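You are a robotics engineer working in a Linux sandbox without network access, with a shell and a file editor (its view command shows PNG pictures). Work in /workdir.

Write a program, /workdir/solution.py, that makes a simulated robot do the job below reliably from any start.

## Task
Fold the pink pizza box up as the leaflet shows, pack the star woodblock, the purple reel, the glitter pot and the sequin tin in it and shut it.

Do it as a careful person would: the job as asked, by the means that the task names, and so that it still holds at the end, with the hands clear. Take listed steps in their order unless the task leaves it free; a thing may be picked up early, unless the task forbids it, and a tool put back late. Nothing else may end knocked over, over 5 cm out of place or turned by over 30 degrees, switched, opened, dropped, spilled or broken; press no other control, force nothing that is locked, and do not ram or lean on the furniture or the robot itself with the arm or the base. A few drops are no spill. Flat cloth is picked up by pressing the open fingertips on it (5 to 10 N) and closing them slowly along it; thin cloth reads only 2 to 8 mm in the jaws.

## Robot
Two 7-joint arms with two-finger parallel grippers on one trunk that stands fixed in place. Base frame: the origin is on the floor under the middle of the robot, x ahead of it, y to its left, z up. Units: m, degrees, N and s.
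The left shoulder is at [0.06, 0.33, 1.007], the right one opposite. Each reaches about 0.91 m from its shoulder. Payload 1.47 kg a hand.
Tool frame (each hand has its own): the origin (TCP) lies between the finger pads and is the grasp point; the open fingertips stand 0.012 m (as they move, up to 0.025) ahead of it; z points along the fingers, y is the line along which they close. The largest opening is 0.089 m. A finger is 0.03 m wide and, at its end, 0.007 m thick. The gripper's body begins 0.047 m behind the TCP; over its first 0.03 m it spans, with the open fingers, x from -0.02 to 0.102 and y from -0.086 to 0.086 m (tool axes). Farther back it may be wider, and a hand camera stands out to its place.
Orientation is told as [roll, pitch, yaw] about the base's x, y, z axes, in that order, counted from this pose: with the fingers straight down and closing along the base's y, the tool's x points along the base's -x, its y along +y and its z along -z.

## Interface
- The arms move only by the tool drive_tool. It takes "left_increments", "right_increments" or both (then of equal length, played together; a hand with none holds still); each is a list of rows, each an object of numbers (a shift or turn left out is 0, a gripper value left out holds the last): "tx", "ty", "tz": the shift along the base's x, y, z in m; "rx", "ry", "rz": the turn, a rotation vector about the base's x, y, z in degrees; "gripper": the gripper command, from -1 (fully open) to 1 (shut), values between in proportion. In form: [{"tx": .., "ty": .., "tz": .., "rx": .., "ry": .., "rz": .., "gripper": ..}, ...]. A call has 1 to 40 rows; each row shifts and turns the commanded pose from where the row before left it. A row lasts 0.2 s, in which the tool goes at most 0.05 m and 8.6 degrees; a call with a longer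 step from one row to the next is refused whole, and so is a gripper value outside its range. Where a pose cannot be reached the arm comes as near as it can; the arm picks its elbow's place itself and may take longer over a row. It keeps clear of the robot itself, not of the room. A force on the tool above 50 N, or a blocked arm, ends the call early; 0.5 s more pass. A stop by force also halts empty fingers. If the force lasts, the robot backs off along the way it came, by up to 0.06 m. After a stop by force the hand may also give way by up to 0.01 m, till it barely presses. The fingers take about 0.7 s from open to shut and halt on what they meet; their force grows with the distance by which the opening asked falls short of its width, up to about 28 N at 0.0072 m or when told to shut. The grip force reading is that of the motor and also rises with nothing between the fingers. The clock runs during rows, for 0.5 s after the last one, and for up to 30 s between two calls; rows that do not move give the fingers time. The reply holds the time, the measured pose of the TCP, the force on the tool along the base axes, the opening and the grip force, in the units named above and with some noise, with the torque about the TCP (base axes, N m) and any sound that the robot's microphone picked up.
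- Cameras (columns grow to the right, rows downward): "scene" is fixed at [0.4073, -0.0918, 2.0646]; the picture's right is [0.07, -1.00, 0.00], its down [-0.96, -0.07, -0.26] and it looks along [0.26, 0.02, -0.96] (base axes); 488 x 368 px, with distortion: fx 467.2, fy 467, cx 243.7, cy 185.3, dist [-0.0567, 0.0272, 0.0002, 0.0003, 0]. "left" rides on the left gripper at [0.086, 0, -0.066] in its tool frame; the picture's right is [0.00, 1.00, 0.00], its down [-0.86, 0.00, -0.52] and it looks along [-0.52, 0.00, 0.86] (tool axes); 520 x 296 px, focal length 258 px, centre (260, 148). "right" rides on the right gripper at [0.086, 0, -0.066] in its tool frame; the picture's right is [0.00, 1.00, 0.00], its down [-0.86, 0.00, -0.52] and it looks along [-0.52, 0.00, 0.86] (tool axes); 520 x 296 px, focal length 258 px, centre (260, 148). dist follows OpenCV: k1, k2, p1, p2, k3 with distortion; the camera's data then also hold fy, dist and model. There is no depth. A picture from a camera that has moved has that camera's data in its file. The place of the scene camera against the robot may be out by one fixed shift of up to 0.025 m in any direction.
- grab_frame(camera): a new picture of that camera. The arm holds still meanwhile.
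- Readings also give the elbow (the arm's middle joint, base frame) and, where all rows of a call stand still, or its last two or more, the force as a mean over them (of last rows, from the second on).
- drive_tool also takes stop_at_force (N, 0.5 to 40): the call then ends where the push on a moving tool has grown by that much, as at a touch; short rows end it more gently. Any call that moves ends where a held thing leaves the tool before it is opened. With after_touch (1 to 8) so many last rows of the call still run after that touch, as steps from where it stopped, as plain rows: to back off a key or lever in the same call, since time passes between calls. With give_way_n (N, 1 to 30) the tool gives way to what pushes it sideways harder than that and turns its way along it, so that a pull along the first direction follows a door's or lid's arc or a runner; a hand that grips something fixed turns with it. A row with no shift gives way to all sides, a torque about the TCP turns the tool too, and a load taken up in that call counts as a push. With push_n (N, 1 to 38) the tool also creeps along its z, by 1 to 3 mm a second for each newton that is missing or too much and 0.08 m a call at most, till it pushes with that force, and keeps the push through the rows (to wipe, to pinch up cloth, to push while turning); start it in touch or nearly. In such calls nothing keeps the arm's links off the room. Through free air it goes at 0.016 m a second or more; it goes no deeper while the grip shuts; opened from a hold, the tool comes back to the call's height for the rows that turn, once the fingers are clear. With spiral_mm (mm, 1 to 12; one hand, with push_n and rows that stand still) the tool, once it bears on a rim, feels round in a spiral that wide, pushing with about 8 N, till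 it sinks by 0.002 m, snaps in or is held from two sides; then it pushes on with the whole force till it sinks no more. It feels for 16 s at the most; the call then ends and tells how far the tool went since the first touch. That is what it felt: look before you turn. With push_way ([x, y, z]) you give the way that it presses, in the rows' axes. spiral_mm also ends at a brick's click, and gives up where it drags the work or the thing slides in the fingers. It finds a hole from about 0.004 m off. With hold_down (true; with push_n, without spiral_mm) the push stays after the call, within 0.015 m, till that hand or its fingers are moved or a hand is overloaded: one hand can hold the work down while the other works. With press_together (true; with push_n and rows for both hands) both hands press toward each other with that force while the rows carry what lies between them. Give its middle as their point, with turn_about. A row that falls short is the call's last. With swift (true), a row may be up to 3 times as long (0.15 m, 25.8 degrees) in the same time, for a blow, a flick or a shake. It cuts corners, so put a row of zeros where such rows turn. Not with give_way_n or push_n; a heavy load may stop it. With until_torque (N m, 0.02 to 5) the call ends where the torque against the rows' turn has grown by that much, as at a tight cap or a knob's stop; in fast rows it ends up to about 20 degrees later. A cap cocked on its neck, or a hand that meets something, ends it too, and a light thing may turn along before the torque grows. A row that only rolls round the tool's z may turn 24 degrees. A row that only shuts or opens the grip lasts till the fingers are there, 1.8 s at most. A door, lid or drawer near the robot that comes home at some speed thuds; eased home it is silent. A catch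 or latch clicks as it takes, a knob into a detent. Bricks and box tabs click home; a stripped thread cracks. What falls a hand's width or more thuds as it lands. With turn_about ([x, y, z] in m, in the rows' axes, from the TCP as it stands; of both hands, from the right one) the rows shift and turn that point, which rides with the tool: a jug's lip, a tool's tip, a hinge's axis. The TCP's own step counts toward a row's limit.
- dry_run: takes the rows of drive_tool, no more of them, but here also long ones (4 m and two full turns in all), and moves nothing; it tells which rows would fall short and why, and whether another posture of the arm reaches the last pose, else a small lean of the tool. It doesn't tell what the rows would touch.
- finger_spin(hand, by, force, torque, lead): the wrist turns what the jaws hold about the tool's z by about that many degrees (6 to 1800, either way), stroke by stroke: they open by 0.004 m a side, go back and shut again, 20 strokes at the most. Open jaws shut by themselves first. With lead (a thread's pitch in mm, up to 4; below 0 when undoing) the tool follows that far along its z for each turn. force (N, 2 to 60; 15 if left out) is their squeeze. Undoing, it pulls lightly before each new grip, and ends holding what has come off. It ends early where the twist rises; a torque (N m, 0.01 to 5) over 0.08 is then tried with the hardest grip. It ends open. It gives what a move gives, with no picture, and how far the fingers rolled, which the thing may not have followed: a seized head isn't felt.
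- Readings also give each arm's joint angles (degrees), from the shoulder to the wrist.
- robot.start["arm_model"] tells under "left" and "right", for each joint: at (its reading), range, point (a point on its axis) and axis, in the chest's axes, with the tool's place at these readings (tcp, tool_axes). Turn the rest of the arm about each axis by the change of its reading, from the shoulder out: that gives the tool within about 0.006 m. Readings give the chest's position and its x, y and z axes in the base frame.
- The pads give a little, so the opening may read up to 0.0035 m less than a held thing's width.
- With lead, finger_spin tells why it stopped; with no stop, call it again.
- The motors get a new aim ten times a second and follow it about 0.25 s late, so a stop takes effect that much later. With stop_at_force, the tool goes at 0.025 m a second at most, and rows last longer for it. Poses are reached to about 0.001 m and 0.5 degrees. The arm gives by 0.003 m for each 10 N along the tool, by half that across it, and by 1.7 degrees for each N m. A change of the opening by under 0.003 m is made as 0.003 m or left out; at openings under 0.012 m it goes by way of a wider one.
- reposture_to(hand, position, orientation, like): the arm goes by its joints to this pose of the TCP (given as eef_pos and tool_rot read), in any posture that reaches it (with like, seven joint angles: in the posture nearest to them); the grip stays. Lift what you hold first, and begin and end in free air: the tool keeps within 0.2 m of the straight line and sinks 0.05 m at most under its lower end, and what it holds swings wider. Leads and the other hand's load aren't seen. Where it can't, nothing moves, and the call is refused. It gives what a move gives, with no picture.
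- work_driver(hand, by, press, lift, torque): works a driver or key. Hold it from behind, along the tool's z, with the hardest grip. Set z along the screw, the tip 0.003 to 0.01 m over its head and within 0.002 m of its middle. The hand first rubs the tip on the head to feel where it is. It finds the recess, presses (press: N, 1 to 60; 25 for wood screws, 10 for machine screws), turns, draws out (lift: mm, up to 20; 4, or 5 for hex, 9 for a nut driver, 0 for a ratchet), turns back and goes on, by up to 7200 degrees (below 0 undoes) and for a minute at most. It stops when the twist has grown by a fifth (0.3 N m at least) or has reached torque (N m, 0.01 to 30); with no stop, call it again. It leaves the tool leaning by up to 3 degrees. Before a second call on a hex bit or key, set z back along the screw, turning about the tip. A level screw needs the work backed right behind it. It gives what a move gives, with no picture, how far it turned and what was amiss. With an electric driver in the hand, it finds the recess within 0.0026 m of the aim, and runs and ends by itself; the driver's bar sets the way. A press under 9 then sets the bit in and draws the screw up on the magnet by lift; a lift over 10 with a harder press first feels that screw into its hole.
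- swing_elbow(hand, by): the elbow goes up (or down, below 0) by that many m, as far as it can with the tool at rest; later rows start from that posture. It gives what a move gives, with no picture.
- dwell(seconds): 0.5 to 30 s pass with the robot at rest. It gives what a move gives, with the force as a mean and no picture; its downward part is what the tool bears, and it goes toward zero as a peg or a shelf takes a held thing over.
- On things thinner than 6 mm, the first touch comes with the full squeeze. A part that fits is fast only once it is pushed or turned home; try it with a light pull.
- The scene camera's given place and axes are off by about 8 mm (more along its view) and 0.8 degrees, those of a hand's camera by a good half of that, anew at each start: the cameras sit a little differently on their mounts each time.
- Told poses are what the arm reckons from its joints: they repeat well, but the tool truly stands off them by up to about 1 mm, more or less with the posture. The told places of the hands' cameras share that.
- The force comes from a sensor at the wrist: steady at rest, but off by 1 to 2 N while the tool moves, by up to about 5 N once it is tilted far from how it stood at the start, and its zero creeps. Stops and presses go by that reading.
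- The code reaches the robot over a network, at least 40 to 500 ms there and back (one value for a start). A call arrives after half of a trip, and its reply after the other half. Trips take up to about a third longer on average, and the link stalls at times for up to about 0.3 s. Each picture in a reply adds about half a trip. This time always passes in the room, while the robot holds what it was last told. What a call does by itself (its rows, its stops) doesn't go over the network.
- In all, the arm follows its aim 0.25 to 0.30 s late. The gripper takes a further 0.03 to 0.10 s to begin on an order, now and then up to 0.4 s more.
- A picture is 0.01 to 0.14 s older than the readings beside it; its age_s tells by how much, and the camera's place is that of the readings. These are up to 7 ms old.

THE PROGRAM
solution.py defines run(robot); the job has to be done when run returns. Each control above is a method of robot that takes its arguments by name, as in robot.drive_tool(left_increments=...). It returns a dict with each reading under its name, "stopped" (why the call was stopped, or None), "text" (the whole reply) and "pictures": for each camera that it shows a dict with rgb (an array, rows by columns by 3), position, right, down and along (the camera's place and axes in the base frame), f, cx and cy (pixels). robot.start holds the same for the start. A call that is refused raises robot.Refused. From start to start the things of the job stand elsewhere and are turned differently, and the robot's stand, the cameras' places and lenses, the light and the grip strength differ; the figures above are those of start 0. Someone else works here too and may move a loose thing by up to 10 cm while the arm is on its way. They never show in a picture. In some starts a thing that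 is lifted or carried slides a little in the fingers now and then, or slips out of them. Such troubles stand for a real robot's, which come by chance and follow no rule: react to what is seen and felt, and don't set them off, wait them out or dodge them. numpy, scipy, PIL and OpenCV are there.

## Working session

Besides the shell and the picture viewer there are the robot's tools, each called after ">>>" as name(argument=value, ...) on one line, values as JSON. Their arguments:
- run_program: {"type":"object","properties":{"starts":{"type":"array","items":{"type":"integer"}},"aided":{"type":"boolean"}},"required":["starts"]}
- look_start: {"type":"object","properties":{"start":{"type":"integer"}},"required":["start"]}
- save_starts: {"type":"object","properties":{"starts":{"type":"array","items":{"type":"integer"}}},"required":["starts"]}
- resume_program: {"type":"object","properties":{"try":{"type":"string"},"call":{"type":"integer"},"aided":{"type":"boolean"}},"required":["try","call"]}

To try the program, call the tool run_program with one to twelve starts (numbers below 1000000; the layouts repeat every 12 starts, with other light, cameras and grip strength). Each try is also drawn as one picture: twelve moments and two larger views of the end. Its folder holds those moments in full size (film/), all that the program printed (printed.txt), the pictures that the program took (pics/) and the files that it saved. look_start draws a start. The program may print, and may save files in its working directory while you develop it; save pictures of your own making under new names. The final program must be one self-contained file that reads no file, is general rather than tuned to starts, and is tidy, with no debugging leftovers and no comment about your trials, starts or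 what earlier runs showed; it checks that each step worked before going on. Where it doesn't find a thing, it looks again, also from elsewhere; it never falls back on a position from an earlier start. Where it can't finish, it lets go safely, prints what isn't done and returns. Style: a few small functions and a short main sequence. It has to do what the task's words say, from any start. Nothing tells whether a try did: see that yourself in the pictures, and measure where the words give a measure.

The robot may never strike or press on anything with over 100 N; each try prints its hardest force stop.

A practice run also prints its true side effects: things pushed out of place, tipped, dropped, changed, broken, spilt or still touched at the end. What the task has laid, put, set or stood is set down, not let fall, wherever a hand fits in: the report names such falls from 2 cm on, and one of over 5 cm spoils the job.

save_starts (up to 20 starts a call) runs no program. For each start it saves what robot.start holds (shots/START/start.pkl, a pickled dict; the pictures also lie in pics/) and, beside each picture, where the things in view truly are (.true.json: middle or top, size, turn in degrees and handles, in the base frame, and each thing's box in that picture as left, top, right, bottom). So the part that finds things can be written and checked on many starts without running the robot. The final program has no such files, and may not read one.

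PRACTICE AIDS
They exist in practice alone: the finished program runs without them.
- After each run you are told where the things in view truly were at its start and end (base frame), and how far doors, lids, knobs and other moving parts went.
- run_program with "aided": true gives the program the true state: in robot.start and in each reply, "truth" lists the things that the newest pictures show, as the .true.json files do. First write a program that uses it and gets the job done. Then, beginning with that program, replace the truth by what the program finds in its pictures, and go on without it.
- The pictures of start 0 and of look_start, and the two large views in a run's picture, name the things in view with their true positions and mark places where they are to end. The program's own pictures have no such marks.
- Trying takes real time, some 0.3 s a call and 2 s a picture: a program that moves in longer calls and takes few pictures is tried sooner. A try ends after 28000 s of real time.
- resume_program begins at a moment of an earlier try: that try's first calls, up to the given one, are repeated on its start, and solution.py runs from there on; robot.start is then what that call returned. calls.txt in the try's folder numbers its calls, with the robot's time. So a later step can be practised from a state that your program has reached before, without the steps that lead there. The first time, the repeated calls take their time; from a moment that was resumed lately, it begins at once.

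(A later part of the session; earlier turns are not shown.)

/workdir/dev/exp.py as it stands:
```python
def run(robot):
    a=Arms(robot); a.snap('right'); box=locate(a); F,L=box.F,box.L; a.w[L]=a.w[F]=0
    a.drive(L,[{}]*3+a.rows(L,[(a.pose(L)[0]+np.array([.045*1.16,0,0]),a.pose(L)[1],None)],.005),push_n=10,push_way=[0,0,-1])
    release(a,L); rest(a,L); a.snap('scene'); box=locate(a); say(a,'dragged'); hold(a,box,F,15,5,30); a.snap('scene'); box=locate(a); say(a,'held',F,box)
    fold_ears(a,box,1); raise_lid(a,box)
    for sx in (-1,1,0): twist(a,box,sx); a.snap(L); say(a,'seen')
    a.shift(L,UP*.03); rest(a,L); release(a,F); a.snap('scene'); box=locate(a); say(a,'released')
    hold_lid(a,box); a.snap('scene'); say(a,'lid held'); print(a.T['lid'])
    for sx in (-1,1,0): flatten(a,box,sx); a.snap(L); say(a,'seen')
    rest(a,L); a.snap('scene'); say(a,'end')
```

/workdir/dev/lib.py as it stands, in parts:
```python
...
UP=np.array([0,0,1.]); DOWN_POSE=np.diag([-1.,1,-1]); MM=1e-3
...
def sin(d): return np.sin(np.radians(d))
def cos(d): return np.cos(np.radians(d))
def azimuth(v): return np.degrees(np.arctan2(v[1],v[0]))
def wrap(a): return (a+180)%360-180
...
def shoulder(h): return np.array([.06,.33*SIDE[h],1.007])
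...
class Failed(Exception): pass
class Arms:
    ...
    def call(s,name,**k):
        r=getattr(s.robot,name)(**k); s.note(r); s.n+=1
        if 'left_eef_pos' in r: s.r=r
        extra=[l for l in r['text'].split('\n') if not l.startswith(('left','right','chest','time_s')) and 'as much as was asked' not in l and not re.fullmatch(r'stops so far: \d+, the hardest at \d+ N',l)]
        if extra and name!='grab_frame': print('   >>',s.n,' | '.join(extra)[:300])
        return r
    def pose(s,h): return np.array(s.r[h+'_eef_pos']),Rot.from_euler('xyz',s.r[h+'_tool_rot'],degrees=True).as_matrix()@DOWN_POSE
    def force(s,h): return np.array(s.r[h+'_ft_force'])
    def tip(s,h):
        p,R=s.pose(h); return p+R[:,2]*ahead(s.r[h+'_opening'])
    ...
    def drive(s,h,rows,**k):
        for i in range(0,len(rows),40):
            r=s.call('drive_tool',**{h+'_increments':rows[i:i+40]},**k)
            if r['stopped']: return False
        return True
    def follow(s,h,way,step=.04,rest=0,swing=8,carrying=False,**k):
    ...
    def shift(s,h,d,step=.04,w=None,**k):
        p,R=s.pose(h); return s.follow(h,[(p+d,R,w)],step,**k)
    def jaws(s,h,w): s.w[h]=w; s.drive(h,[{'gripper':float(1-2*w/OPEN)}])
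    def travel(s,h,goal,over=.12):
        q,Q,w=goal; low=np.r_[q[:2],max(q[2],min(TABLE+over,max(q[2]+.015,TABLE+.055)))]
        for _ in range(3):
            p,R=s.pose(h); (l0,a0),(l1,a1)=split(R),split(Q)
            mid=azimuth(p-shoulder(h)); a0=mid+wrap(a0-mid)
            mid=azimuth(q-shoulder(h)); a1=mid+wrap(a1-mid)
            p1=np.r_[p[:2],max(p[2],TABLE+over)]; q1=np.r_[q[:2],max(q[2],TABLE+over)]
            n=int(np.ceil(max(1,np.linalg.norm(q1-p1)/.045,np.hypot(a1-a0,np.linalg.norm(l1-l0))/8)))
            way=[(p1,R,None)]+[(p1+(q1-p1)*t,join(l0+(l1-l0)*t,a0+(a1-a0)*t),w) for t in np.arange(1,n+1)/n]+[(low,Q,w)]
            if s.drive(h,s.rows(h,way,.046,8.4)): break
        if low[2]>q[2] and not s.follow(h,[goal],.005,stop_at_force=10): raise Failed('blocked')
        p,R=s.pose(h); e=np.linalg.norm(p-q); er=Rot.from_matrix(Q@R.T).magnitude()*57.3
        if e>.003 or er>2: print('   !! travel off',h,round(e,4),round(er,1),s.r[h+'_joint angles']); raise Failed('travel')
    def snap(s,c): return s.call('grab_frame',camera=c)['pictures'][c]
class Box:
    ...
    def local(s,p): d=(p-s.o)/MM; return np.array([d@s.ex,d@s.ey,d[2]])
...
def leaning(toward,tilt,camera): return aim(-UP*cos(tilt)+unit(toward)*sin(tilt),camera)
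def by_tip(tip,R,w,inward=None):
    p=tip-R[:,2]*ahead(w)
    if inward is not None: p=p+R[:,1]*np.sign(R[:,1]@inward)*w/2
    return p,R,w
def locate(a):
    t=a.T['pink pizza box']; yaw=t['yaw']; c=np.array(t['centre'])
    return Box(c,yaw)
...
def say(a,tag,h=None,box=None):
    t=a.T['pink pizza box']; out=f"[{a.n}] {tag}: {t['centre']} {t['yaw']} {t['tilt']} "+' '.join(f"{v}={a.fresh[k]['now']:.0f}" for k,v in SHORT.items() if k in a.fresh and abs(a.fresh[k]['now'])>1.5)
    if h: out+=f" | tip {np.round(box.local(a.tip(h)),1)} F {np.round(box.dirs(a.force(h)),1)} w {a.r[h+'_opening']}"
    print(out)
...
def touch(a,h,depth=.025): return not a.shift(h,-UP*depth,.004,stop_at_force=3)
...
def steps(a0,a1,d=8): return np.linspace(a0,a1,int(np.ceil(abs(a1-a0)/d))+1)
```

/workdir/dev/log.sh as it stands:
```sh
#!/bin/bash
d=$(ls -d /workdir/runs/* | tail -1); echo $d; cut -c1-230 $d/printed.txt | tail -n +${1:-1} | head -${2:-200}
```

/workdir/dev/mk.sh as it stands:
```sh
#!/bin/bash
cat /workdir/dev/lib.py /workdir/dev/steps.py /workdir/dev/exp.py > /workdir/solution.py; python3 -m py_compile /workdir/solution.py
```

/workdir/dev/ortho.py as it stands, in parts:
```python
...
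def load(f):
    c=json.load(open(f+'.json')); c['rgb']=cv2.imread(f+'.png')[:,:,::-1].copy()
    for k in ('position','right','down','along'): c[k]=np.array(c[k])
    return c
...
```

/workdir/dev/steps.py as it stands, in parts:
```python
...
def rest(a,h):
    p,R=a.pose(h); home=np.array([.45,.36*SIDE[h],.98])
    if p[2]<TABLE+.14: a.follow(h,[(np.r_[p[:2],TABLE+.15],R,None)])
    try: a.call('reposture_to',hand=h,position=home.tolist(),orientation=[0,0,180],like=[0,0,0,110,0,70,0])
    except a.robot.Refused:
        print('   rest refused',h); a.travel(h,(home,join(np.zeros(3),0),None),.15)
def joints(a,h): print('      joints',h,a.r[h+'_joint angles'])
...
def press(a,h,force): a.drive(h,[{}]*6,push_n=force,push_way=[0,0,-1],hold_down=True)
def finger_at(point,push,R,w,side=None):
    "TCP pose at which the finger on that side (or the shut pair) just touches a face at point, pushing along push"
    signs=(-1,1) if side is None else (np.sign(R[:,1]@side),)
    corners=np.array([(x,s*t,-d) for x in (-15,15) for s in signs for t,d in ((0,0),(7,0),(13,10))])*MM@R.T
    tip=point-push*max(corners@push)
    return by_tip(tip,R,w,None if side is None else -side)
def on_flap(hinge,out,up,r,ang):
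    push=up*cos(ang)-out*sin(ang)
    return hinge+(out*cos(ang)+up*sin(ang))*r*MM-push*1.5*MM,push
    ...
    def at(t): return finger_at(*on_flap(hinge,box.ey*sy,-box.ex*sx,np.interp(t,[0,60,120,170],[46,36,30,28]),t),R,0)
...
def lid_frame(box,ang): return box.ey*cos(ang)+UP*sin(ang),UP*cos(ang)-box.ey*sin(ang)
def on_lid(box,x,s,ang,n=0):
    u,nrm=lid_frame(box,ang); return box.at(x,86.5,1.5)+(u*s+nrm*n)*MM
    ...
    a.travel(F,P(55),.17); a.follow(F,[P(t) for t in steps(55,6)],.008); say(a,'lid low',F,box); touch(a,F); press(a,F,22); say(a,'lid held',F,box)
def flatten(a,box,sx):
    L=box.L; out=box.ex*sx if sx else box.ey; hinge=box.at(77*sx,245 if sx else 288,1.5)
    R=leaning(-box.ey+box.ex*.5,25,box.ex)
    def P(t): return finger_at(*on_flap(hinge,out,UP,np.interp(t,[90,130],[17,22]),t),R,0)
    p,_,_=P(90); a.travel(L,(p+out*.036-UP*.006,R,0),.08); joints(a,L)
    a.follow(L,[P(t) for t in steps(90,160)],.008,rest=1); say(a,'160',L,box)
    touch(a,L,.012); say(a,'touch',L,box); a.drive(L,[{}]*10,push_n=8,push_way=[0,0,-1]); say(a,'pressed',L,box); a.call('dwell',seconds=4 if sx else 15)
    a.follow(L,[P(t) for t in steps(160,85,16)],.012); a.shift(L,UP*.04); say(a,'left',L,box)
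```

View /workdir/a.png

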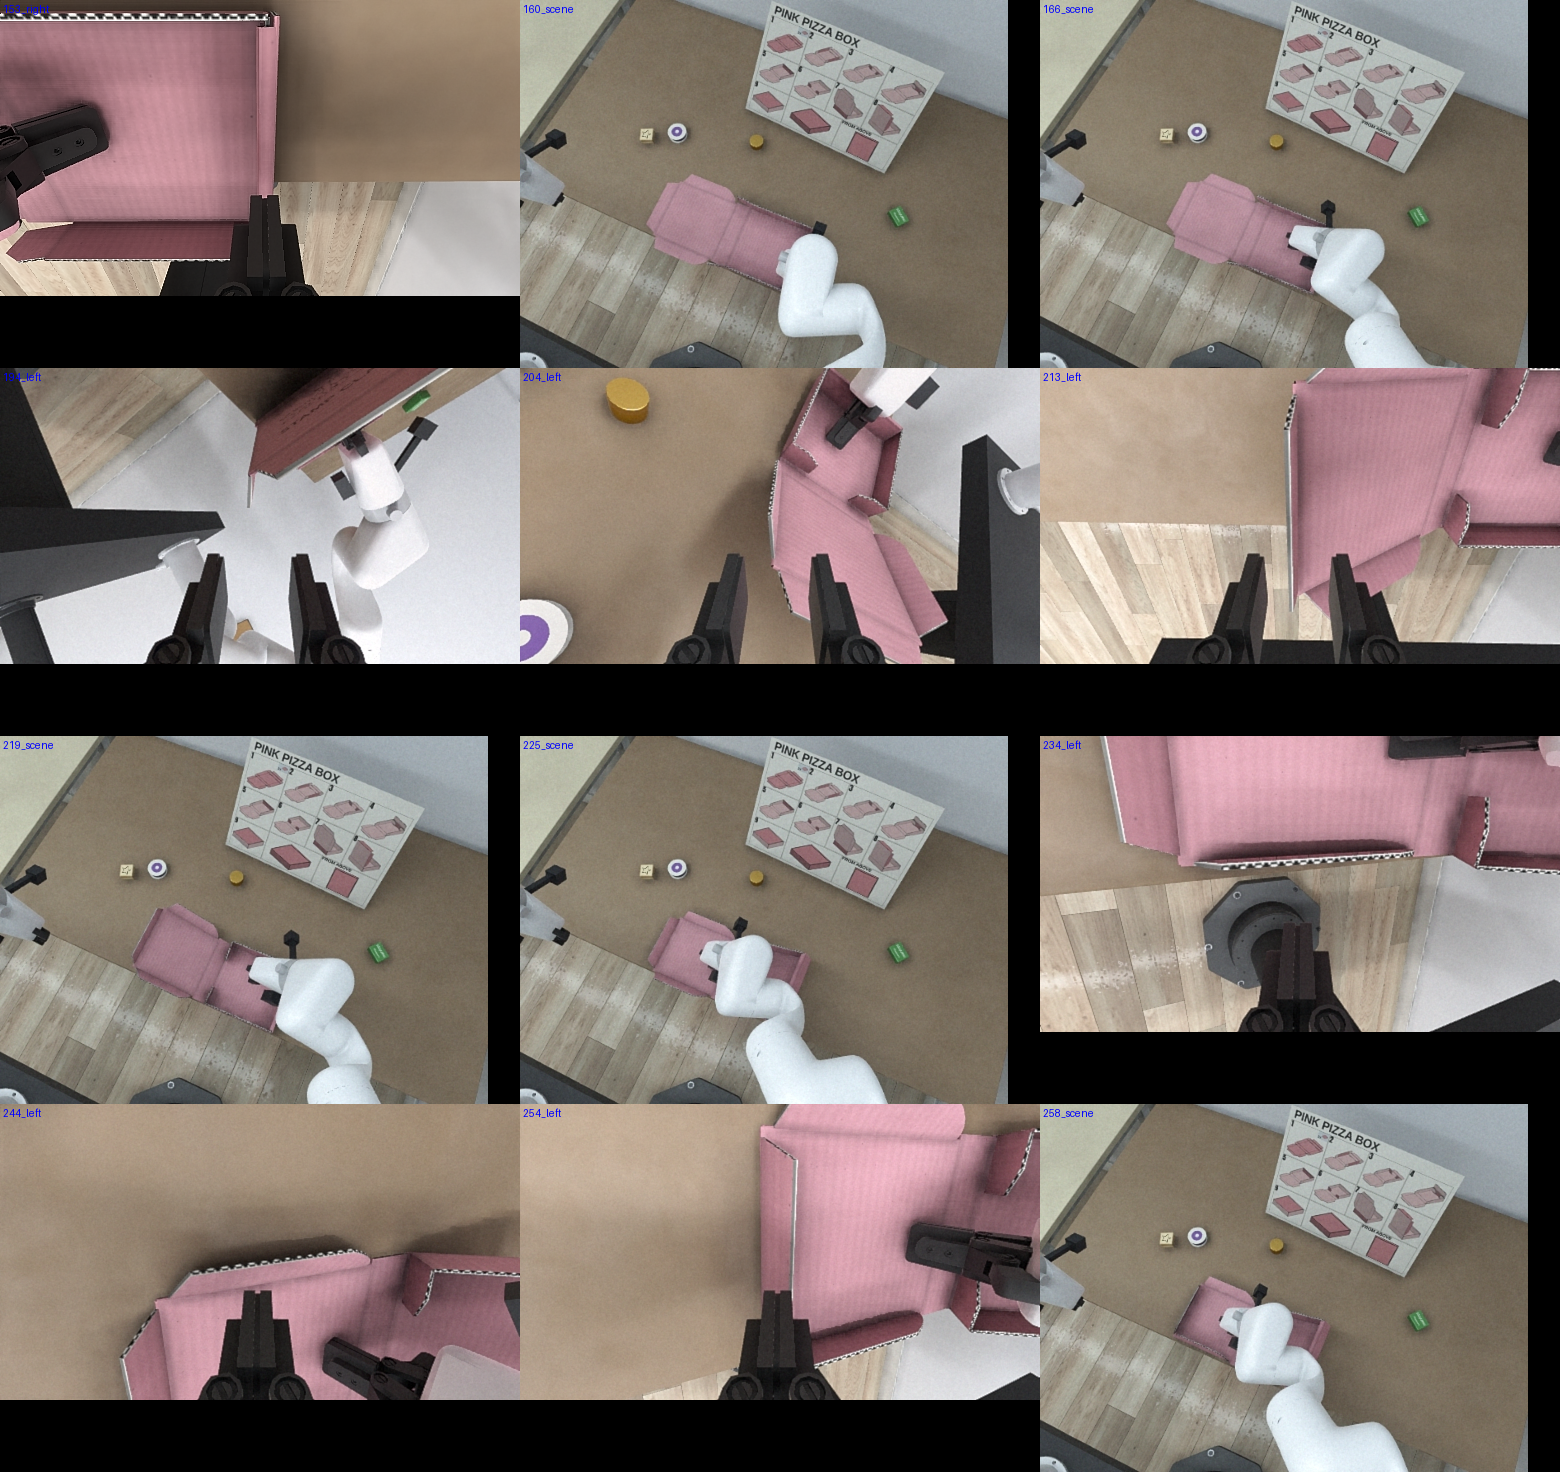

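```bash
cd /workdir; python3 - <<'E'
import json,glob,numpy as np
for s in range(12):
    T={}
    for f in glob.glob(f'shots/{s}/**/*.true.json',recursive=True):
        for t in json.load(open(f))['things']: T[t['name']]=t
    b=T['pink pizza box']; out=f"{s}: box {b['centre'][:2]} {b['yaw']} |"
    for n in ('star woodblock','purple reel','glitter pot','sequin tin'):
        t=T.get(n)
        if not t: out+=f' {n} ??'; continue
        c=np.array(t['centre']); r=min(np.hypot(c[0]-.06,c[1]-y) for y in (.33,-.33))
        out+=f" {n[:4]} {c[0]:.3f},{c[1]:.3f} r={r+.06:.3f}"
    print(out)
    if s==0: print([ (k,{kk:vv for kk,vv in v.items() if kk!='box'}) for k,v in T.items() if 'pizza' not in k or 'inside' in k])
E
cat dev/kin.py; cat dev/ortho.py
```

```text
0: box [0.672, -0.222] 10.0 | star 0.779,0.016 r=0.845 purp 0.697,0.182 r=0.714 glit 0.612,0.229 r=0.621 sequ 0.882,-0.176 r=0.896
[('star woodblock', {'name': 'star woodblock', 'centre': [0.779, 0.016, 0.752], 'size': [0.036, 0.034, 0.025], 'yaw': -37.0, 'tilt': 0, 'foot_top_z': [0.74, 0.765]}), ('pink pizza box inside', {'name': 'pink pizza box inside', 'top': [0.672, -0.22, 0.743], 'size': [0.136, 0.136], 'yaw': 10.0}), ('purple reel', {'name': 'purple reel', 'centre': [0.697, 0.182, 0.75], 'size': [0.05, 0.05, 0.02], 'yaw': -25.0, 'tilt': 0, 'foot_top_z': [0.74, 0.76]}), ('glitter pot', {'name': 'glitter pot', 'centre': [0.612, 0.229, 0.752], 'size': [0.037, 0.037, 0.025], 'yaw': 99.0, 'tilt': 0, 'foot_top_z': [0.74, 0.765]}), ('sequin tin', {'name': 'sequin tin', 'centre': [0.882, -0.176, 0.75], 'size': [0.045, 0.035, 0.02], 'yaw': -95.0, 'tilt': 0, 'foot_top_z': [0.74, 0.76]})]
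1: box [0.639, 0.068] -179.0 | star 0.714,0.363 r=0.715 purp 0.757,0.292 r=0.758 glit 0.816,0.082 r=0.856 sequ 0.772,-0.332 r=0.772
2: box [0.643, -0.013] 165.0 | star 0.639,0.229 r=0.648 purp 0.882,0.126 r=0.907 glit 0.770,-0.177 r=0.786 sequ 0.763,-0.376 r=0.765
3: box [0.607, -0.03] -172.0 | star 0.625,0.287 r=0.627 purp 0.716,0.243 r=0.722 glit 0.527,0.218 r=0.540 sequ 0.800,-0.225 r=0.807
4: box [0.642, -0.334] 6.0 | star 0.638,0.179 r=0.657 purp 0.868,0.130 r=0.892 glit 0.821,-0.206 r=0.831 sequ 0.718,-0.560 r=0.757
5: box [0.649, -0.044] 169.0 | star 0.541,0.157 r=0.571 purp 0.678,0.229 r=0.686 glit 0.571,0.236 r=0.580 sequ 0.823,-0.414 r=0.828
6: box [0.62, -0.09] 175.0 | star 0.877,0.156 r=0.895 purp 0.771,0.192 r=0.784 glit 0.777,0.093 r=0.815 sequ 0.813,-0.281 r=0.815
7: box [0.596, -0.262] 173.0 | star 0.820,-0.131 r=0.846 purp 0.911,-0.153 r=0.929 glit 0.736,0.069 r=0.785 sequ 0.778,-0.337 r=0.778
8: box [0.636, -0.161] -163.0 | star 0.823,-0.066 r=0.867 purp 0.559,0.265 r=0.563 glit 0.753,0.155 r=0.775 sequ 0.863,-0.393 r=0.865
9: box [0.639, 0.023] -175.0 | star 0.828,0.152 r=0.848 purp 0.740,0.246 r=0.745 glit 0.814,-0.155 r=0.834 sequ 0.799,-0.319 r=0.799
10: box [0.655, 0.031] 169.0 | star 0.769,0.324 r=0.769 purp 0.611,0.269 r=0.614 glit 0.691,0.261 r=0.695 sequ 0.825,-0.307 r=0.825
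11: box [0.635, 0.076] 174.0 | star 0.701,0.296 r=0.702 purp 0.845,0.277 r=0.847 glit 0.784,-0.117 r=0.815 sequ 0.778,-0.232 r=0.785
import numpy as np, pickle
from scipy.spatial.transform import Rotation as Rot
from scipy.optimize import least_squares
S=pickle.load(open('/workdir/shots/0/start.pkl','rb'))
M=S['arm_model']; CH=np.array([0,0,1.007])
def rod(a,t):
    K=np.array([[0,-a[2],a[1]],[a[2],0,-a[0]],[-a[1],a[0],0]]); return np.eye(3)+np.sin(t)*K+(1-np.cos(t))*K@K
def fk(h,q,all=False):
    m=M[h]; R=np.eye(3); t=np.zeros(3); pts=[]
    for i in range(7):
        a=np.array(m['axis'][i]); a=a/np.linalg.norm(a); p=np.array(m['point'][i])
        pts.append(R@p+t+CH)
        r=rod(a,np.radians(q[i]-m['at'][i])); t=t+R@(p-r@p); R=R@r
    P=R@np.array(m['tcp'])+t+CH; A=R@np.array(m['tool_axes']).T
    return (P,A,np.array(pts)) if all else (P,A)
def ik(h,p,R,q0=None):
    m=M[h]; rg=np.array(m['range'])
    q0=np.clip(np.array(m['at'] if q0 is None else q0,float),rg[:,0]+1,rg[:,1]-1)
    lo,hi=rg[:,0].copy(),rg[:,1].copy(); lo[6]=-720; hi[6]=720
    def f(q):
        P,A=fk(h,q); return np.r_[(P-p)*1000,Rot.from_matrix(A@R.T).as_rotvec(degrees=True)*3,(q-q0)*.003]
    s=least_squares(f,q0,bounds=(lo,hi),max_nfev=60); q=s.x; q[6]=(q[6]+180)%360-180
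    return q,np.linalg.norm(s.fun[:6])
R0=np.diag([-1.,1,-1])
def Rof(rpy): return Rot.from_euler('xyz',rpy,degrees=True).as_matrix()@R0
if __name__=='__main__':
    print(fk('right',[19.4, 40.1, -14.4, 71.9, 9.7, 69.1, -175.2]))
    for h in ('left','right'):
        for yaw in (0,90,180,-90):
            print(h,yaw,*[np.round(x,1) for x in ik(h,np.array([.6,0,.77]),Rof([0,0,yaw]))])
    for tilt in (0,10,20,30,40,50,60,70):
        for r in np.arange(.66,.92,.004):
            q,e=ik('right',np.array([.06+r,-.33,.755]),Rof([0,-tilt,0]),[0,60,0,60,0,40,0])
            if e>.7: break
            ql=q
        print(tilt,round(r-.004,3),np.round(ql))
import numpy as np, json, cv2, sys
def load(f):
    c=json.load(open(f+'.json')); c['rgb']=cv2.imread(f+'.png')[:,:,::-1].copy()
    for k in ('position','right','down','along'): c[k]=np.array(c[k])
    return c
def proj(c,P):
    d=P-c['position']; z=d@c['along']; x=d@c['right']/z; y=d@c['down']/z
    if 'dist' in c:
        k1,k2,p1,p2,k3=c['dist']; r2=x*x+y*y; s=1+k1*r2+k2*r2*r2+k3*r2**3
        x,y=x*s+2*p1*x*y+p2*(r2+2*x*x), y*s+p1*(r2+2*y*y)+2*p2*x*y
    return np.stack([c['f']*x+c['cx'],c.get('fy',c['f'])*y+c['cy']],-1)
def ortho(c,cen,yaw,z,xr,yr,res):
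    xs=np.arange(xr[0],xr[1],res); ys=np.arange(yr[0],yr[1],res)
    Y,X=np.meshgrid(ys,xs); a=np.radians(yaw)
    P=np.stack([cen[0]+X*np.cos(a)-Y*np.sin(a),cen[1]+X*np.sin(a)+Y*np.cos(a),0*X+z],-1)
    uv=(proj(c,P)-0.5).astype(np.float32)
    im=cv2.remap(c['rgb'],uv[...,0],uv[...,1],cv2.INTER_CUBIC)
    for v in np.arange(-.3,.4,.01):
        j=int(round((v-yr[0])/res)); i=int(round((v-xr[0])/res)); k=int(round(v*100))
        if 0<=j<im.shape[1]:
            im[::6,j]=(0,0,255) if k%5==0 else (0,160,160)
            cv2.putText(im,str(k),(j,12),0,.4,(0,0,0))
        if 0<=i<im.shape[0]:
            im[i,::6]=(0,0,255) if k%5==0 else (0,160,160)
            cv2.putText(im,str(k),(0,i),0,.4,(0,0,0))
    return im
if __name__=='__main__':
    a=ortho(load('runs/002_start0/pics/007_right'),(.672,-.222),10.3,.743,(-.02,.135),(-.18,0),.0002)
    b=ortho(load('runs/002_start0/pics/010_right'),(.672,-.222),10.3,.743,(-.02,.135),(.07,.33),.0002)
    cv2.imwrite('a.png',np.hstack([a,b])[:,:,::-1])
```

View /workdir/all_scene.png

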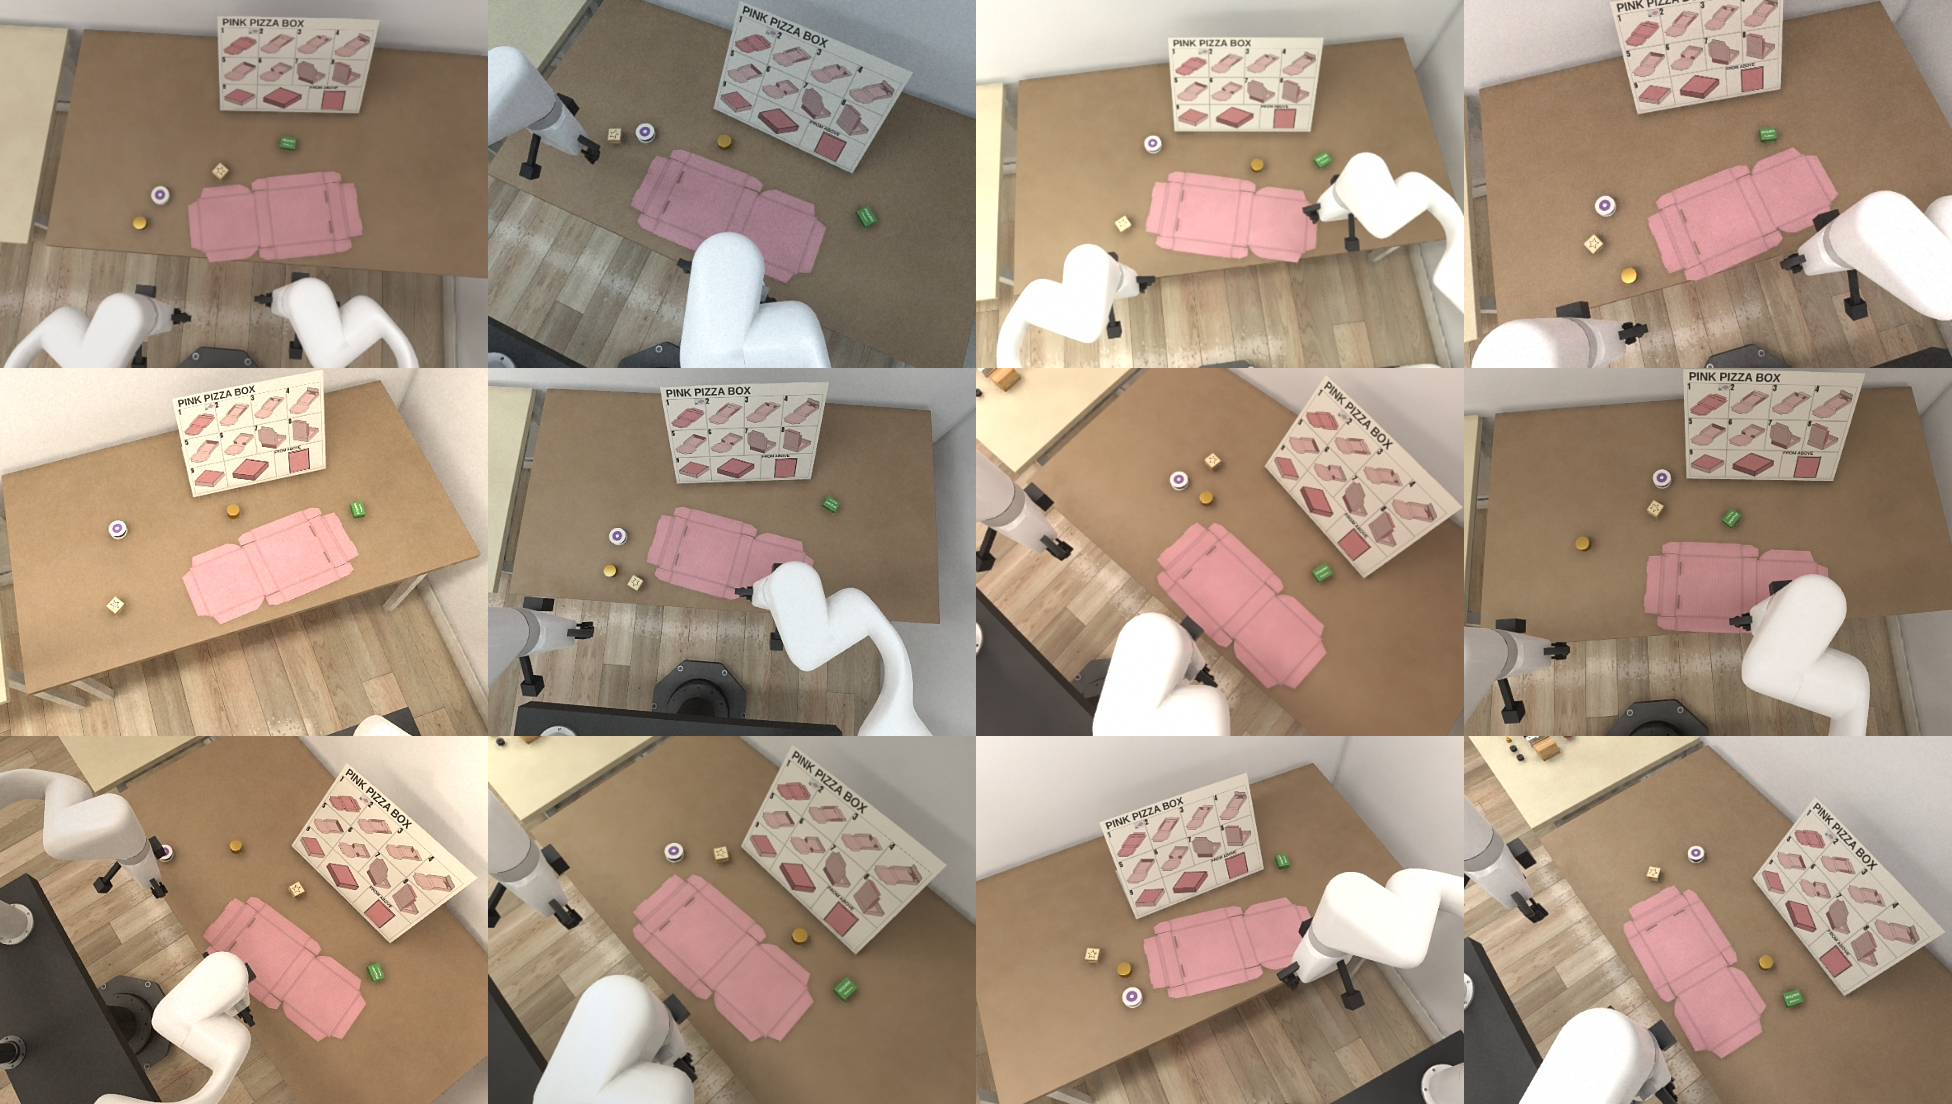

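```bash
cd /workdir; python3 - <<'E'
s=open('dev/steps.py').read()
i=s.index('def flatten(')
s=s[:i]+'''def edge_at(point,push,R):
    "TCP pose at which the shut fingertips' leading edge is at point"
    corner=max((R@(x*MM,y*MM,0) for x in (-15,15) for y in (-7,7)),key=lambda c:c@push)
    return by_tip(point-corner,R,0)
def flatten(a,box,sx):
    L=box.L; out=box.ex*sx if sx else box.ey; hinge=box.at(77*sx,240 if sx else 288,1.5)
    R=leaning(-box.ey+box.ex*sx*.3,25,box.ex)
    def P(t):
        p,push=on_flap(hinge,out,UP,np.interp(t,[90,130],[15,21]),t)
        return by_tip(p+R[:,0]*sx*.015+abs(R[:,1]@box.ey)*box.ey*.007*(1 if not sx else -1)+UP*(.003 if sx else -.003),R,0)
    p,_,_=P(90); a.travel(L,(p+out*.028,R,0),.08); joints(a,L)
    a.follow(L,[P(t) for t in steps(90,166)],.008,rest=1); say(a,'166',L,box)
    a.drive(L,[{}]*12,push_n=8,push_way=[0,0,-1]); say(a,'pressed',L,box); a.call('dwell',seconds=3 if sx else 8)
    a.follow(L,[P(t) for t in steps(160,85,16)],.012); a.shift(L,UP*.04); say(a,'left',L,box)
def free_lid(a,box):
    F=box.F; R=a.pose(F)[1]
    a.follow(F,[finger_at(on_lid(box,0,75,t,1.5),-lid_frame(box,t)[1],R,0) for t in steps(3,45)],.005); a.shift(F,UP*.06); say(a,'lid free',F,box)
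SLOTS={'purple reel':(36,-27),'glitter pot':(36,39),'star woodblock':(-28,-33),'sequin tin':(-28,33)}
def pack(a,box,name):
    t=a.T[name]; c=np.array(t['centre'])*[1,1,0]+UP*TABLE; h='left' if c[1]>0 else 'right'
    d=(c-shoulder(h))*[1,1,0]; az=azimuth(d); wide=t['size'][1]
    if name in ('star woodblock','sequin tin'):
        k=min(range(4),key=lambda k:abs(wrap(t['yaw']+90*k-az))); az=t['yaw']+90*k; wide=t['size'][1-k%2]
    tilt=np.interp(np.linalg.norm(d),[.66,.70,.74,.78,.81,.835],[5,10,20,30,40,48])
    def P(at,az,w,up=0):
        v=np.array([cos(az),sin(az),0]); return by_tip(at+v*.008*sin(tilt)+UP*(.004+.015*sin(tilt)+up),leaning(v,tilt,v),w)
    a.travel(h,P(c,az,wide+.025),.1); joints(a,h); a.jaws(h,0); print('   grip',name,tilt,a.r[h+'_opening'],a.r[h+'_finger_force'])
    goal=box.at(*SLOTS[name],3); to=azimuth(box.ex); high=.135 if box.local(c)[1]>60 else .05
    def Q(*k): return P(*k[:2],wide,k[2])[:2]+(None,)
    a.follow(h,[Q(c,az,.01)],.005); a.follow(h,[Q(c,az,high),Q(goal,to,high),Q(goal,to,.012)],.025,carrying=True); print('   F',a.force(h),a.r[h+'_opening'])
    a.follow(h,[Q(goal,to,-.004)],.003,stop_at_force=3); print('   down',box.local(a.tip(h)),a.force(h))
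    a.jaws(h,wide+.007); a.shift(h,UP*.012,.006); a.shift(h,UP*.07); a.snap(h); print('   placed',box.local(np.array(a.T[name]['centre'])),a.T[name]['tilt']); say(a,'packed'); rest(a,h)
def on_cover(box,ang,r=146):
    if ang<=90: return on_lid(box,0,38.5+r,ang,-1.5),lid_frame(box,ang)[1]
    return on_flap(box.at(0,86.5,40),box.ey,UP,r,ang)
def shut(a,box):
    F,L=box.F,box.L
    a.travel(F,by_tip(box.at(0,-78,56),leaning(box.ey,25,box.ex),0),.1); touch(a,F); press(a,F,12); say(a,'front held',F,box)
    def P(t): return finger_at(*on_cover(box,t),leaning(-box.ey,np.interp(t,[90,170],[50,15]),box.ex),0)
    p,R,_=P(14); a.travel(L,(p+box.ey*.05,R,0),.18); joints(a,L)
    for t0,t1 in ((14,60),(60,90),(90,115),(115,135)):
        a.follow(L,[P(t) for t in steps(t0,t1,4)],.012,rest=1); say(a,f'lid {t1}',L,box)
    a.snap(F); say(a,'seen'); a.shift(F,UP*.008,.004); a.shift(F,UP*.02-box.ey*.07); 
    for t0,t1 in ((135,150),(150,163),(163,174)):
        a.follow(L,[P(t) for t in steps(t0,t1,3)],.006,rest=1); a.snap(F); say(a,f'lid {t1}',L,box)
    a.drive(L,[{}]*12,push_n=15,push_way=[0,0,-1]); say(a,'pressed',L,box); a.call('dwell',seconds=5); a.snap(F); say(a,'pressed',L,box)
    a.shift(L,UP*.015,.003); say(a,'off',L,box); a.shift(L,UP*.1); a.snap(F); say(a,'off',L,box); rest(a,L); rest(a,F); a.snap('scene'); say(a,'end')
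'''
open('dev/steps.py','w').write(s)
open('dev/exp.py','w').write('''def run(robot):
    a=Arms(robot); a.snap('scene'); box=Box((.563,-.069),0); F,L=box.F,box.L; a.w[L]=a.w[F]=0
    for sx in (1,0): flatten(a,box,sx); a.snap(L); say(a,'seen')
    rest(a,L); free_lid(a,box); rest(a,F); a.snap('scene'); say(a,'folded'); box=locate(a)
    for name in SLOTS: pack(a,box,name)
    a.snap('scene'); box=locate(a); shut(a,box)
''')
E
dev/mk.sh
```

```text
(no output)
```

>>> resume_program(try="029_start1", call=197, aided=true)

```text
start 1: the program crashed; ended at 581 s after 50 calls; force stops 0; side effects: none; picture: runs/030_start1/film.png
truly, at the start (base frame, m): pink pizza box middle [0.639, 0.068, 0.741], turned -179.0 degrees; star woodblock middle [0.714, 0.363, 0.752], turned -156.0 degrees; pink pizza box inside top [0.639, 0.066, 0.743], turned -179.0 degrees; purple reel middle [0.757, 0.292, 0.75], turned -75.0 degrees; glitter pot middle [0.816, 0.082, 0.752], turned -32.0 degrees; sequin tin middle [0.772, -0.332, 0.75], turned -131.0 degrees; pink pizza box inner wall middle [0.636, 0.218, 0.741], turned to 0.0 degrees (shut 90.0, open 0.0); pink pizza box wall top middle [0.636, 0.196, 0.741], turned to 0.0 degrees (shut 90.0, open 0.0); pink pizza box front wall middle [0.637, 0.174, 0.741], turned to -0.0 degrees (shut 90.0, open 0.0); pink pizza box right front ear middle [0.536, 0.173, 0.741], turned to 0.0 degrees (shut 90.0, open 0.0); pink pizza box right back ear middle [0.541, -0.039, 0.741], turned to 0.0 degrees (shut 90.0, open 0.0); pink pizza box left front ear middle [0.737, 0.177, 0.741], turned to 0.0 degrees (shut 90.0, open 0.0); pink pizza box right lid wing middle [0.552, -0.143, 0.741], turned to 0.0 degrees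 (shut 90.0, open 0.0); pink pizza box right side middle [0.538, 0.066, 0.741], turned to 0.0 degrees (shut 90.0, open 0.0); pink pizza box lid middle [0.643, -0.138, 0.741], turned to 0.0 degrees (shut 90.0, open 0.0); pink pizza box back wall middle [0.641, -0.038, 0.741], turned to -0.0 degrees (shut 90.0, open 0.0)
truly, at the end (base frame, m): pink pizza box middle [0.559, -0.071, 0.741], turned -1.0 degrees; star woodblock middle [0.714, 0.363, 0.752], turned -156.0 degrees; pink pizza box inside top [0.559, -0.07, 0.743], turned -1.0 degrees; purple reel middle [0.594, -0.098, 0.753], turned -73.0 degrees; glitter pot middle [0.594, -0.032, 0.755], turned -15.0 degrees; sequin tin middle [0.772, -0.332, 0.75], turned -131.0 degrees; pink pizza box lid flap middle [0.562, 0.185, 0.844], turned to 103.2 degrees (shut 90.0, open 0.0); pink pizza box right lid wing middle [0.636, 0.117, 0.81], turned to 100.7 degrees (shut 90.0, open 0.0); pink pizza box lid middle [0.561, 0.122, 0.796], turned to -0.6 degrees (shut 90.0, open 0.0); pink pizza box wall top middle [0.559, -0.155, 0.78], turned to 81.3 degrees (shut 90.0, open 0.0); pink pizza box front wall middle [0.559, -0.158, 0.761], turned to 89.3 degrees (shut 90.0, open 0.0); pink pizza box inner wall middle [0.559, -0.151, 0.762], turned to 97.5 degrees (shut 90.0, open 0.0); pink pizza box left lid wing middle [0.487, 0.119, 0.81], turned to 100.0 degrees (shut 90.0, open 0.0); pink pizza box right front ear middle [0.617, -0.155, 0.761], turned to 89.5 degrees (shut 90.0, open 0.0); pink pizza box back wall middle [0.56, 0.032, 0.75], turned to 27.5 degrees (shut 90.0, open 0.0); pink pizza box right back ear middle [0.621, 0.011, 0.761], turned to 91.1 degrees (shut 90.0, open 0.0)
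truly, parts that move: pink pizza box inner wall turns from 90 (shut) to 0 (open) degrees: 0 at the start, 0 to 97.5 on the way, 97.5 at the end; pink pizza box wall top turns from 90 (shut) to 0 (open) degrees: 0 at the start, 0 to 81.3 on the way, 81.3 at the end; pink pizza box front wall turns from 90 (shut) to 0 (open) degrees: -0 at the start, -0 to 89.3 on the way, 89.3 at the end; pink pizza box right front ear turns from 90 (shut) to 0 (open) degrees: 0 at the start, 0 to 89.5 on the way, 89.5 at the end; pink pizza box right back ear turns from 90 (shut) to 0 (open) degrees: 0 at the start, -9.4 to 172 on the way, 91.1 at the end; pink pizza box left front ear turns from 90 (shut) to 0 (open) degrees: 0 at the start, 0 to 0 on the way, 0 at the end; pink pizza box right lid wing turns from 90 (shut) to 0 (open) degrees: 0 at the start, 0 to 172 on the way, 100.7 at the end; pink pizza box right side turns from 90 (shut) to 0 (open) degrees: 0 at the start, 0 to 88.3 on the way, 88.2 at the end
, -5.7, 117.9, 41.4, 44.2, -32.5]
[12] 166: [0.564, -0.055, 0.782] -1.0 28 Ls=88 Rs=88 Lbe=90 Rbe=91 in=98 bw=28 flap=161 Lw=100 Rw=101 | tip [  0.5 277.4   8. ] F [-1.5  5.1  4.8] w 0.0
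[13] pressed: [0.564, -0.055, 0.782] -1.0 28 Ls=88 Rs=88 Lbe=90 Rbe=91 in=98 bw=28 flap=172 Lw=100 Rw=101 | tip [  0.5 276.7   5.7] F [-1.7  5.   6.2] w 0.0
[16] left: [0.564, -0.055, 0.782] -1.0 28 Ls=88 Rs=88 Lbe=90 Rbe=91 in=98 bw=28 flap=103 Lw=100 Rw=101 | tip [ -1.8 295.2  49.2] F [ 0.1  1.1 -1.1] w 0.0
[17] seen: [0.564, -0.055, 0.782] -1.0 28 Ls=88 Rs=88 Lbe=90 Rbe=91 in=98 bw=28 flap=103 Lw=100 Rw=101
[21] lid free: [0.559, -0.07, 0.741] -1.0 0 Ls=88 Rs=88 Lbe=90 Rbe=91 top=81 bw=27 flap=103 Lw=100 Rw=101 | tip [ -5.4 133.  100.8] F [-0.8 -0.3  0.5] w 0.0
[24] folded: [0.559, -0.07, 0.741] -1.0 0 Ls=88 Rs=88 Rfe=90 fw=89 top=81 in=98 flap=103 Lw=100 Rw=101
      joints left [2.1, 52.2, 1.7, 76.3, -2.4, 41.9, 1.5]
   grip purple reel 9.754387425504293 0.0499 27.2
   F [ 0.2 -0.2 -0.3] 0.0499
   down [ 38.1922 -27.1503   6.3872] [-0.6 -0.5  1.3]
   placed [ 35.4659 -26.3851  13.    ] 0
[34] packed: [0.559, -0.07, 0.741] -1.0 0 Ls=88 Rs=88 Rfe=90 Lbe=90 Rbe=91 fw=89 top=81 in=98 bw=27 Rw=101
      joints left [16.4, 60.8, 2.3, 72.5, -6.2, 11.7, 4.5]
   grip glitter pot 35.21270289670849 0.0365 26.4
   F [-1.7  0.  -1.3] 0.0365
   down [40.4884 38.9271 12.285 ] [-2.5  0.9  1.9]
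   placed [34.3315 38.605  15.    ] 0
[46] packed: [0.559, -0.071, 0.741] -1.0 0 Ls=88 Rs=88 Rfe=90 Lbe=90 Rbe=91 fw=89 top=81 in=98 bw=28 Rw=101
   !! travel off left 0.0038 0.2 [-1.0, 46.5, -1.8, 84.8, -0.7, 44.3, 22.2]
Traceback (most recent call last):
  File "solution.py", line 288, in run
    for name in SLOTS: pack(a,box,name)
                       ~~~~^^^^^^^^^^^^
  File "solution.py", line 263, in pack
    a.travel(h,P(c,az,wide+.025),.1); joints(a,h); a.jaws(h,0); print('   grip',name,tilt,a.r[h+'_opening'],a.r[h+'_finger_force'])
    ~~~~~~~~^^^^^^^^^^^^^^^^^^^^^^^^
  File "solution.py", line 79, in travel
    if e>.003 or er>2: print('   !! travel off',h,round(e,4),round(er,1),s.r[h+'_joint angles']); raise Failed('travel')
                                                                                                  ^^^^^^^^^^^^^^^^^^^^^^
<run_path>.Failed: travel
```

```bash
cd /workdir; ls runs | tail -3; dev/log.sh 1 12 | sed 's/Ls=88 Rs=88//; s/fw=89 top=81 in=98//; s/Lfe=90//; s/Rfe=90//'; tail -8 runs/030_start1/calls.txt
```

```text
028_start1
029_start1
030_start1
/workdir/runs/030_start1
      joints left [11.0, 40.5, -3.0, 94.4, 39.3, 41.0, -18.9]
[4] 166: [0.564, -0.055, 0.782] -1.0 28  Lbe=90 top=81 in=98 bw=28 flap=50 Lw=100 Rw=150 | tip [ 75.1 235.1  17.7] F [2.9 2.5 3. ] w 0.0
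[5] pressed: [0.564, -0.055, 0.782] -1.0 28  Lbe=90 top=81 in=98 bw=28 flap=50 Lw=100 Rw=172 | tip [ 72.8 234.6   8.7] F [-3.1  3.5  8.4] w 0.0
[8] left: [0.564, -0.055, 0.782] -1.0 28  Lbe=90 top=81 in=98 bw=28 flap=50 Lw=100 Rw=101 | tip [ 94.1 233.1  56.2] F [ 0.   1.2 -1.2] w 0.0
[9] seen: [0.564, -0.055, 0.782] -1.0 28  Lbe=90 Rbe=91 in=98 bw=28 flap=50 Lw=100 Rw=101
      joints left [4.9, 26.2, -5.7, 117.9, 41.4, 44.2, -32.5]
[12] 166: [0.564, -0.055, 0.782] -1.0 28  Lbe=90 Rbe=91 in=98 bw=28 flap=161 Lw=100 Rw=101 | tip [  0.5 277.4   8. ] F [-1.5  5.1  4.8] w 0.0
[13] pressed: [0.564, -0.055, 0.782] -1.0 28  Lbe=90 Rbe=91 in=98 bw=28 flap=172 Lw=100 Rw=101 | tip [  0.5 276.7   5.7] F [-1.7  5.   6.2] w 0.0
[16] left: [0.564, -0.055, 0.782] -1.0 28  Lbe=90 Rbe=91 in=98 bw=28 flap=103 Lw=100 Rw=101 | tip [ -1.8 295.2  49.2] F [ 0.1  1.1 -1.1] w 0.0
[17] seen: [0.564, -0.055, 0.782] -1.0 28  Lbe=90 Rbe=91 in=98 bw=28 flap=103 Lw=100 Rw=101
[21] lid free: [0.559, -0.07, 0.741] -1.0 0  Lbe=90 Rbe=91 top=81 bw=27 flap=103 Lw=100 Rw=101 | tip [ -5.4 133.  100.8] F [-0.8 -0.3  0.5] w 0.0
[24] folded: [0.559, -0.07, 0.741] -1.0 0    flap=103 Lw=100 Rw=101
240 569.8 s drive_tool
241 571.3 s drive_tool
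242 572.6 s drive_tool
243 572.9 s grab_frame
244 574.0 s drive_tool
245 576.5 s reposture_to
246 579.1 s drive_tool
247 581.3 s drive_tool
```

```bash
cd /workdir; python3 - <<'E'
s=open('dev/lib.py').read()
s=s.replace("""        if low[2]>q[2] and not s.follow(h,[goal],.005,stop_at_force=10): raise Failed('blocked')
""","""        print('      at low',np.round((s.pose(h)[0]-low)/MM,1))
        if low[2]>q[2] and not s.follow(h,[goal],.005,stop_at_force=10): raise Failed('blocked')
        print('      at goal',np.round((s.pose(h)[0]-q)/MM,1),s.force(h))
        if np.linalg.norm(s.pose(h)[0]-q)>.0015: s.follow(h,[goal],.005,stop_at_force=10); print('      corrected',np.round((s.pose(h)[0]-q)/MM,1),s.force(h))
""")
open('dev/lib.py','w').write(s)
open('dev/exp.py','w').write('''def run(robot):
    a=Arms(robot); a.snap('scene'); box=locate(a)
    for name in list(SLOTS)[2:]: pack(a,box,name)
    a.snap('scene'); box=locate(a); shut(a,box)
''')
E
dev/mk.sh
```

```text
(no output)
```

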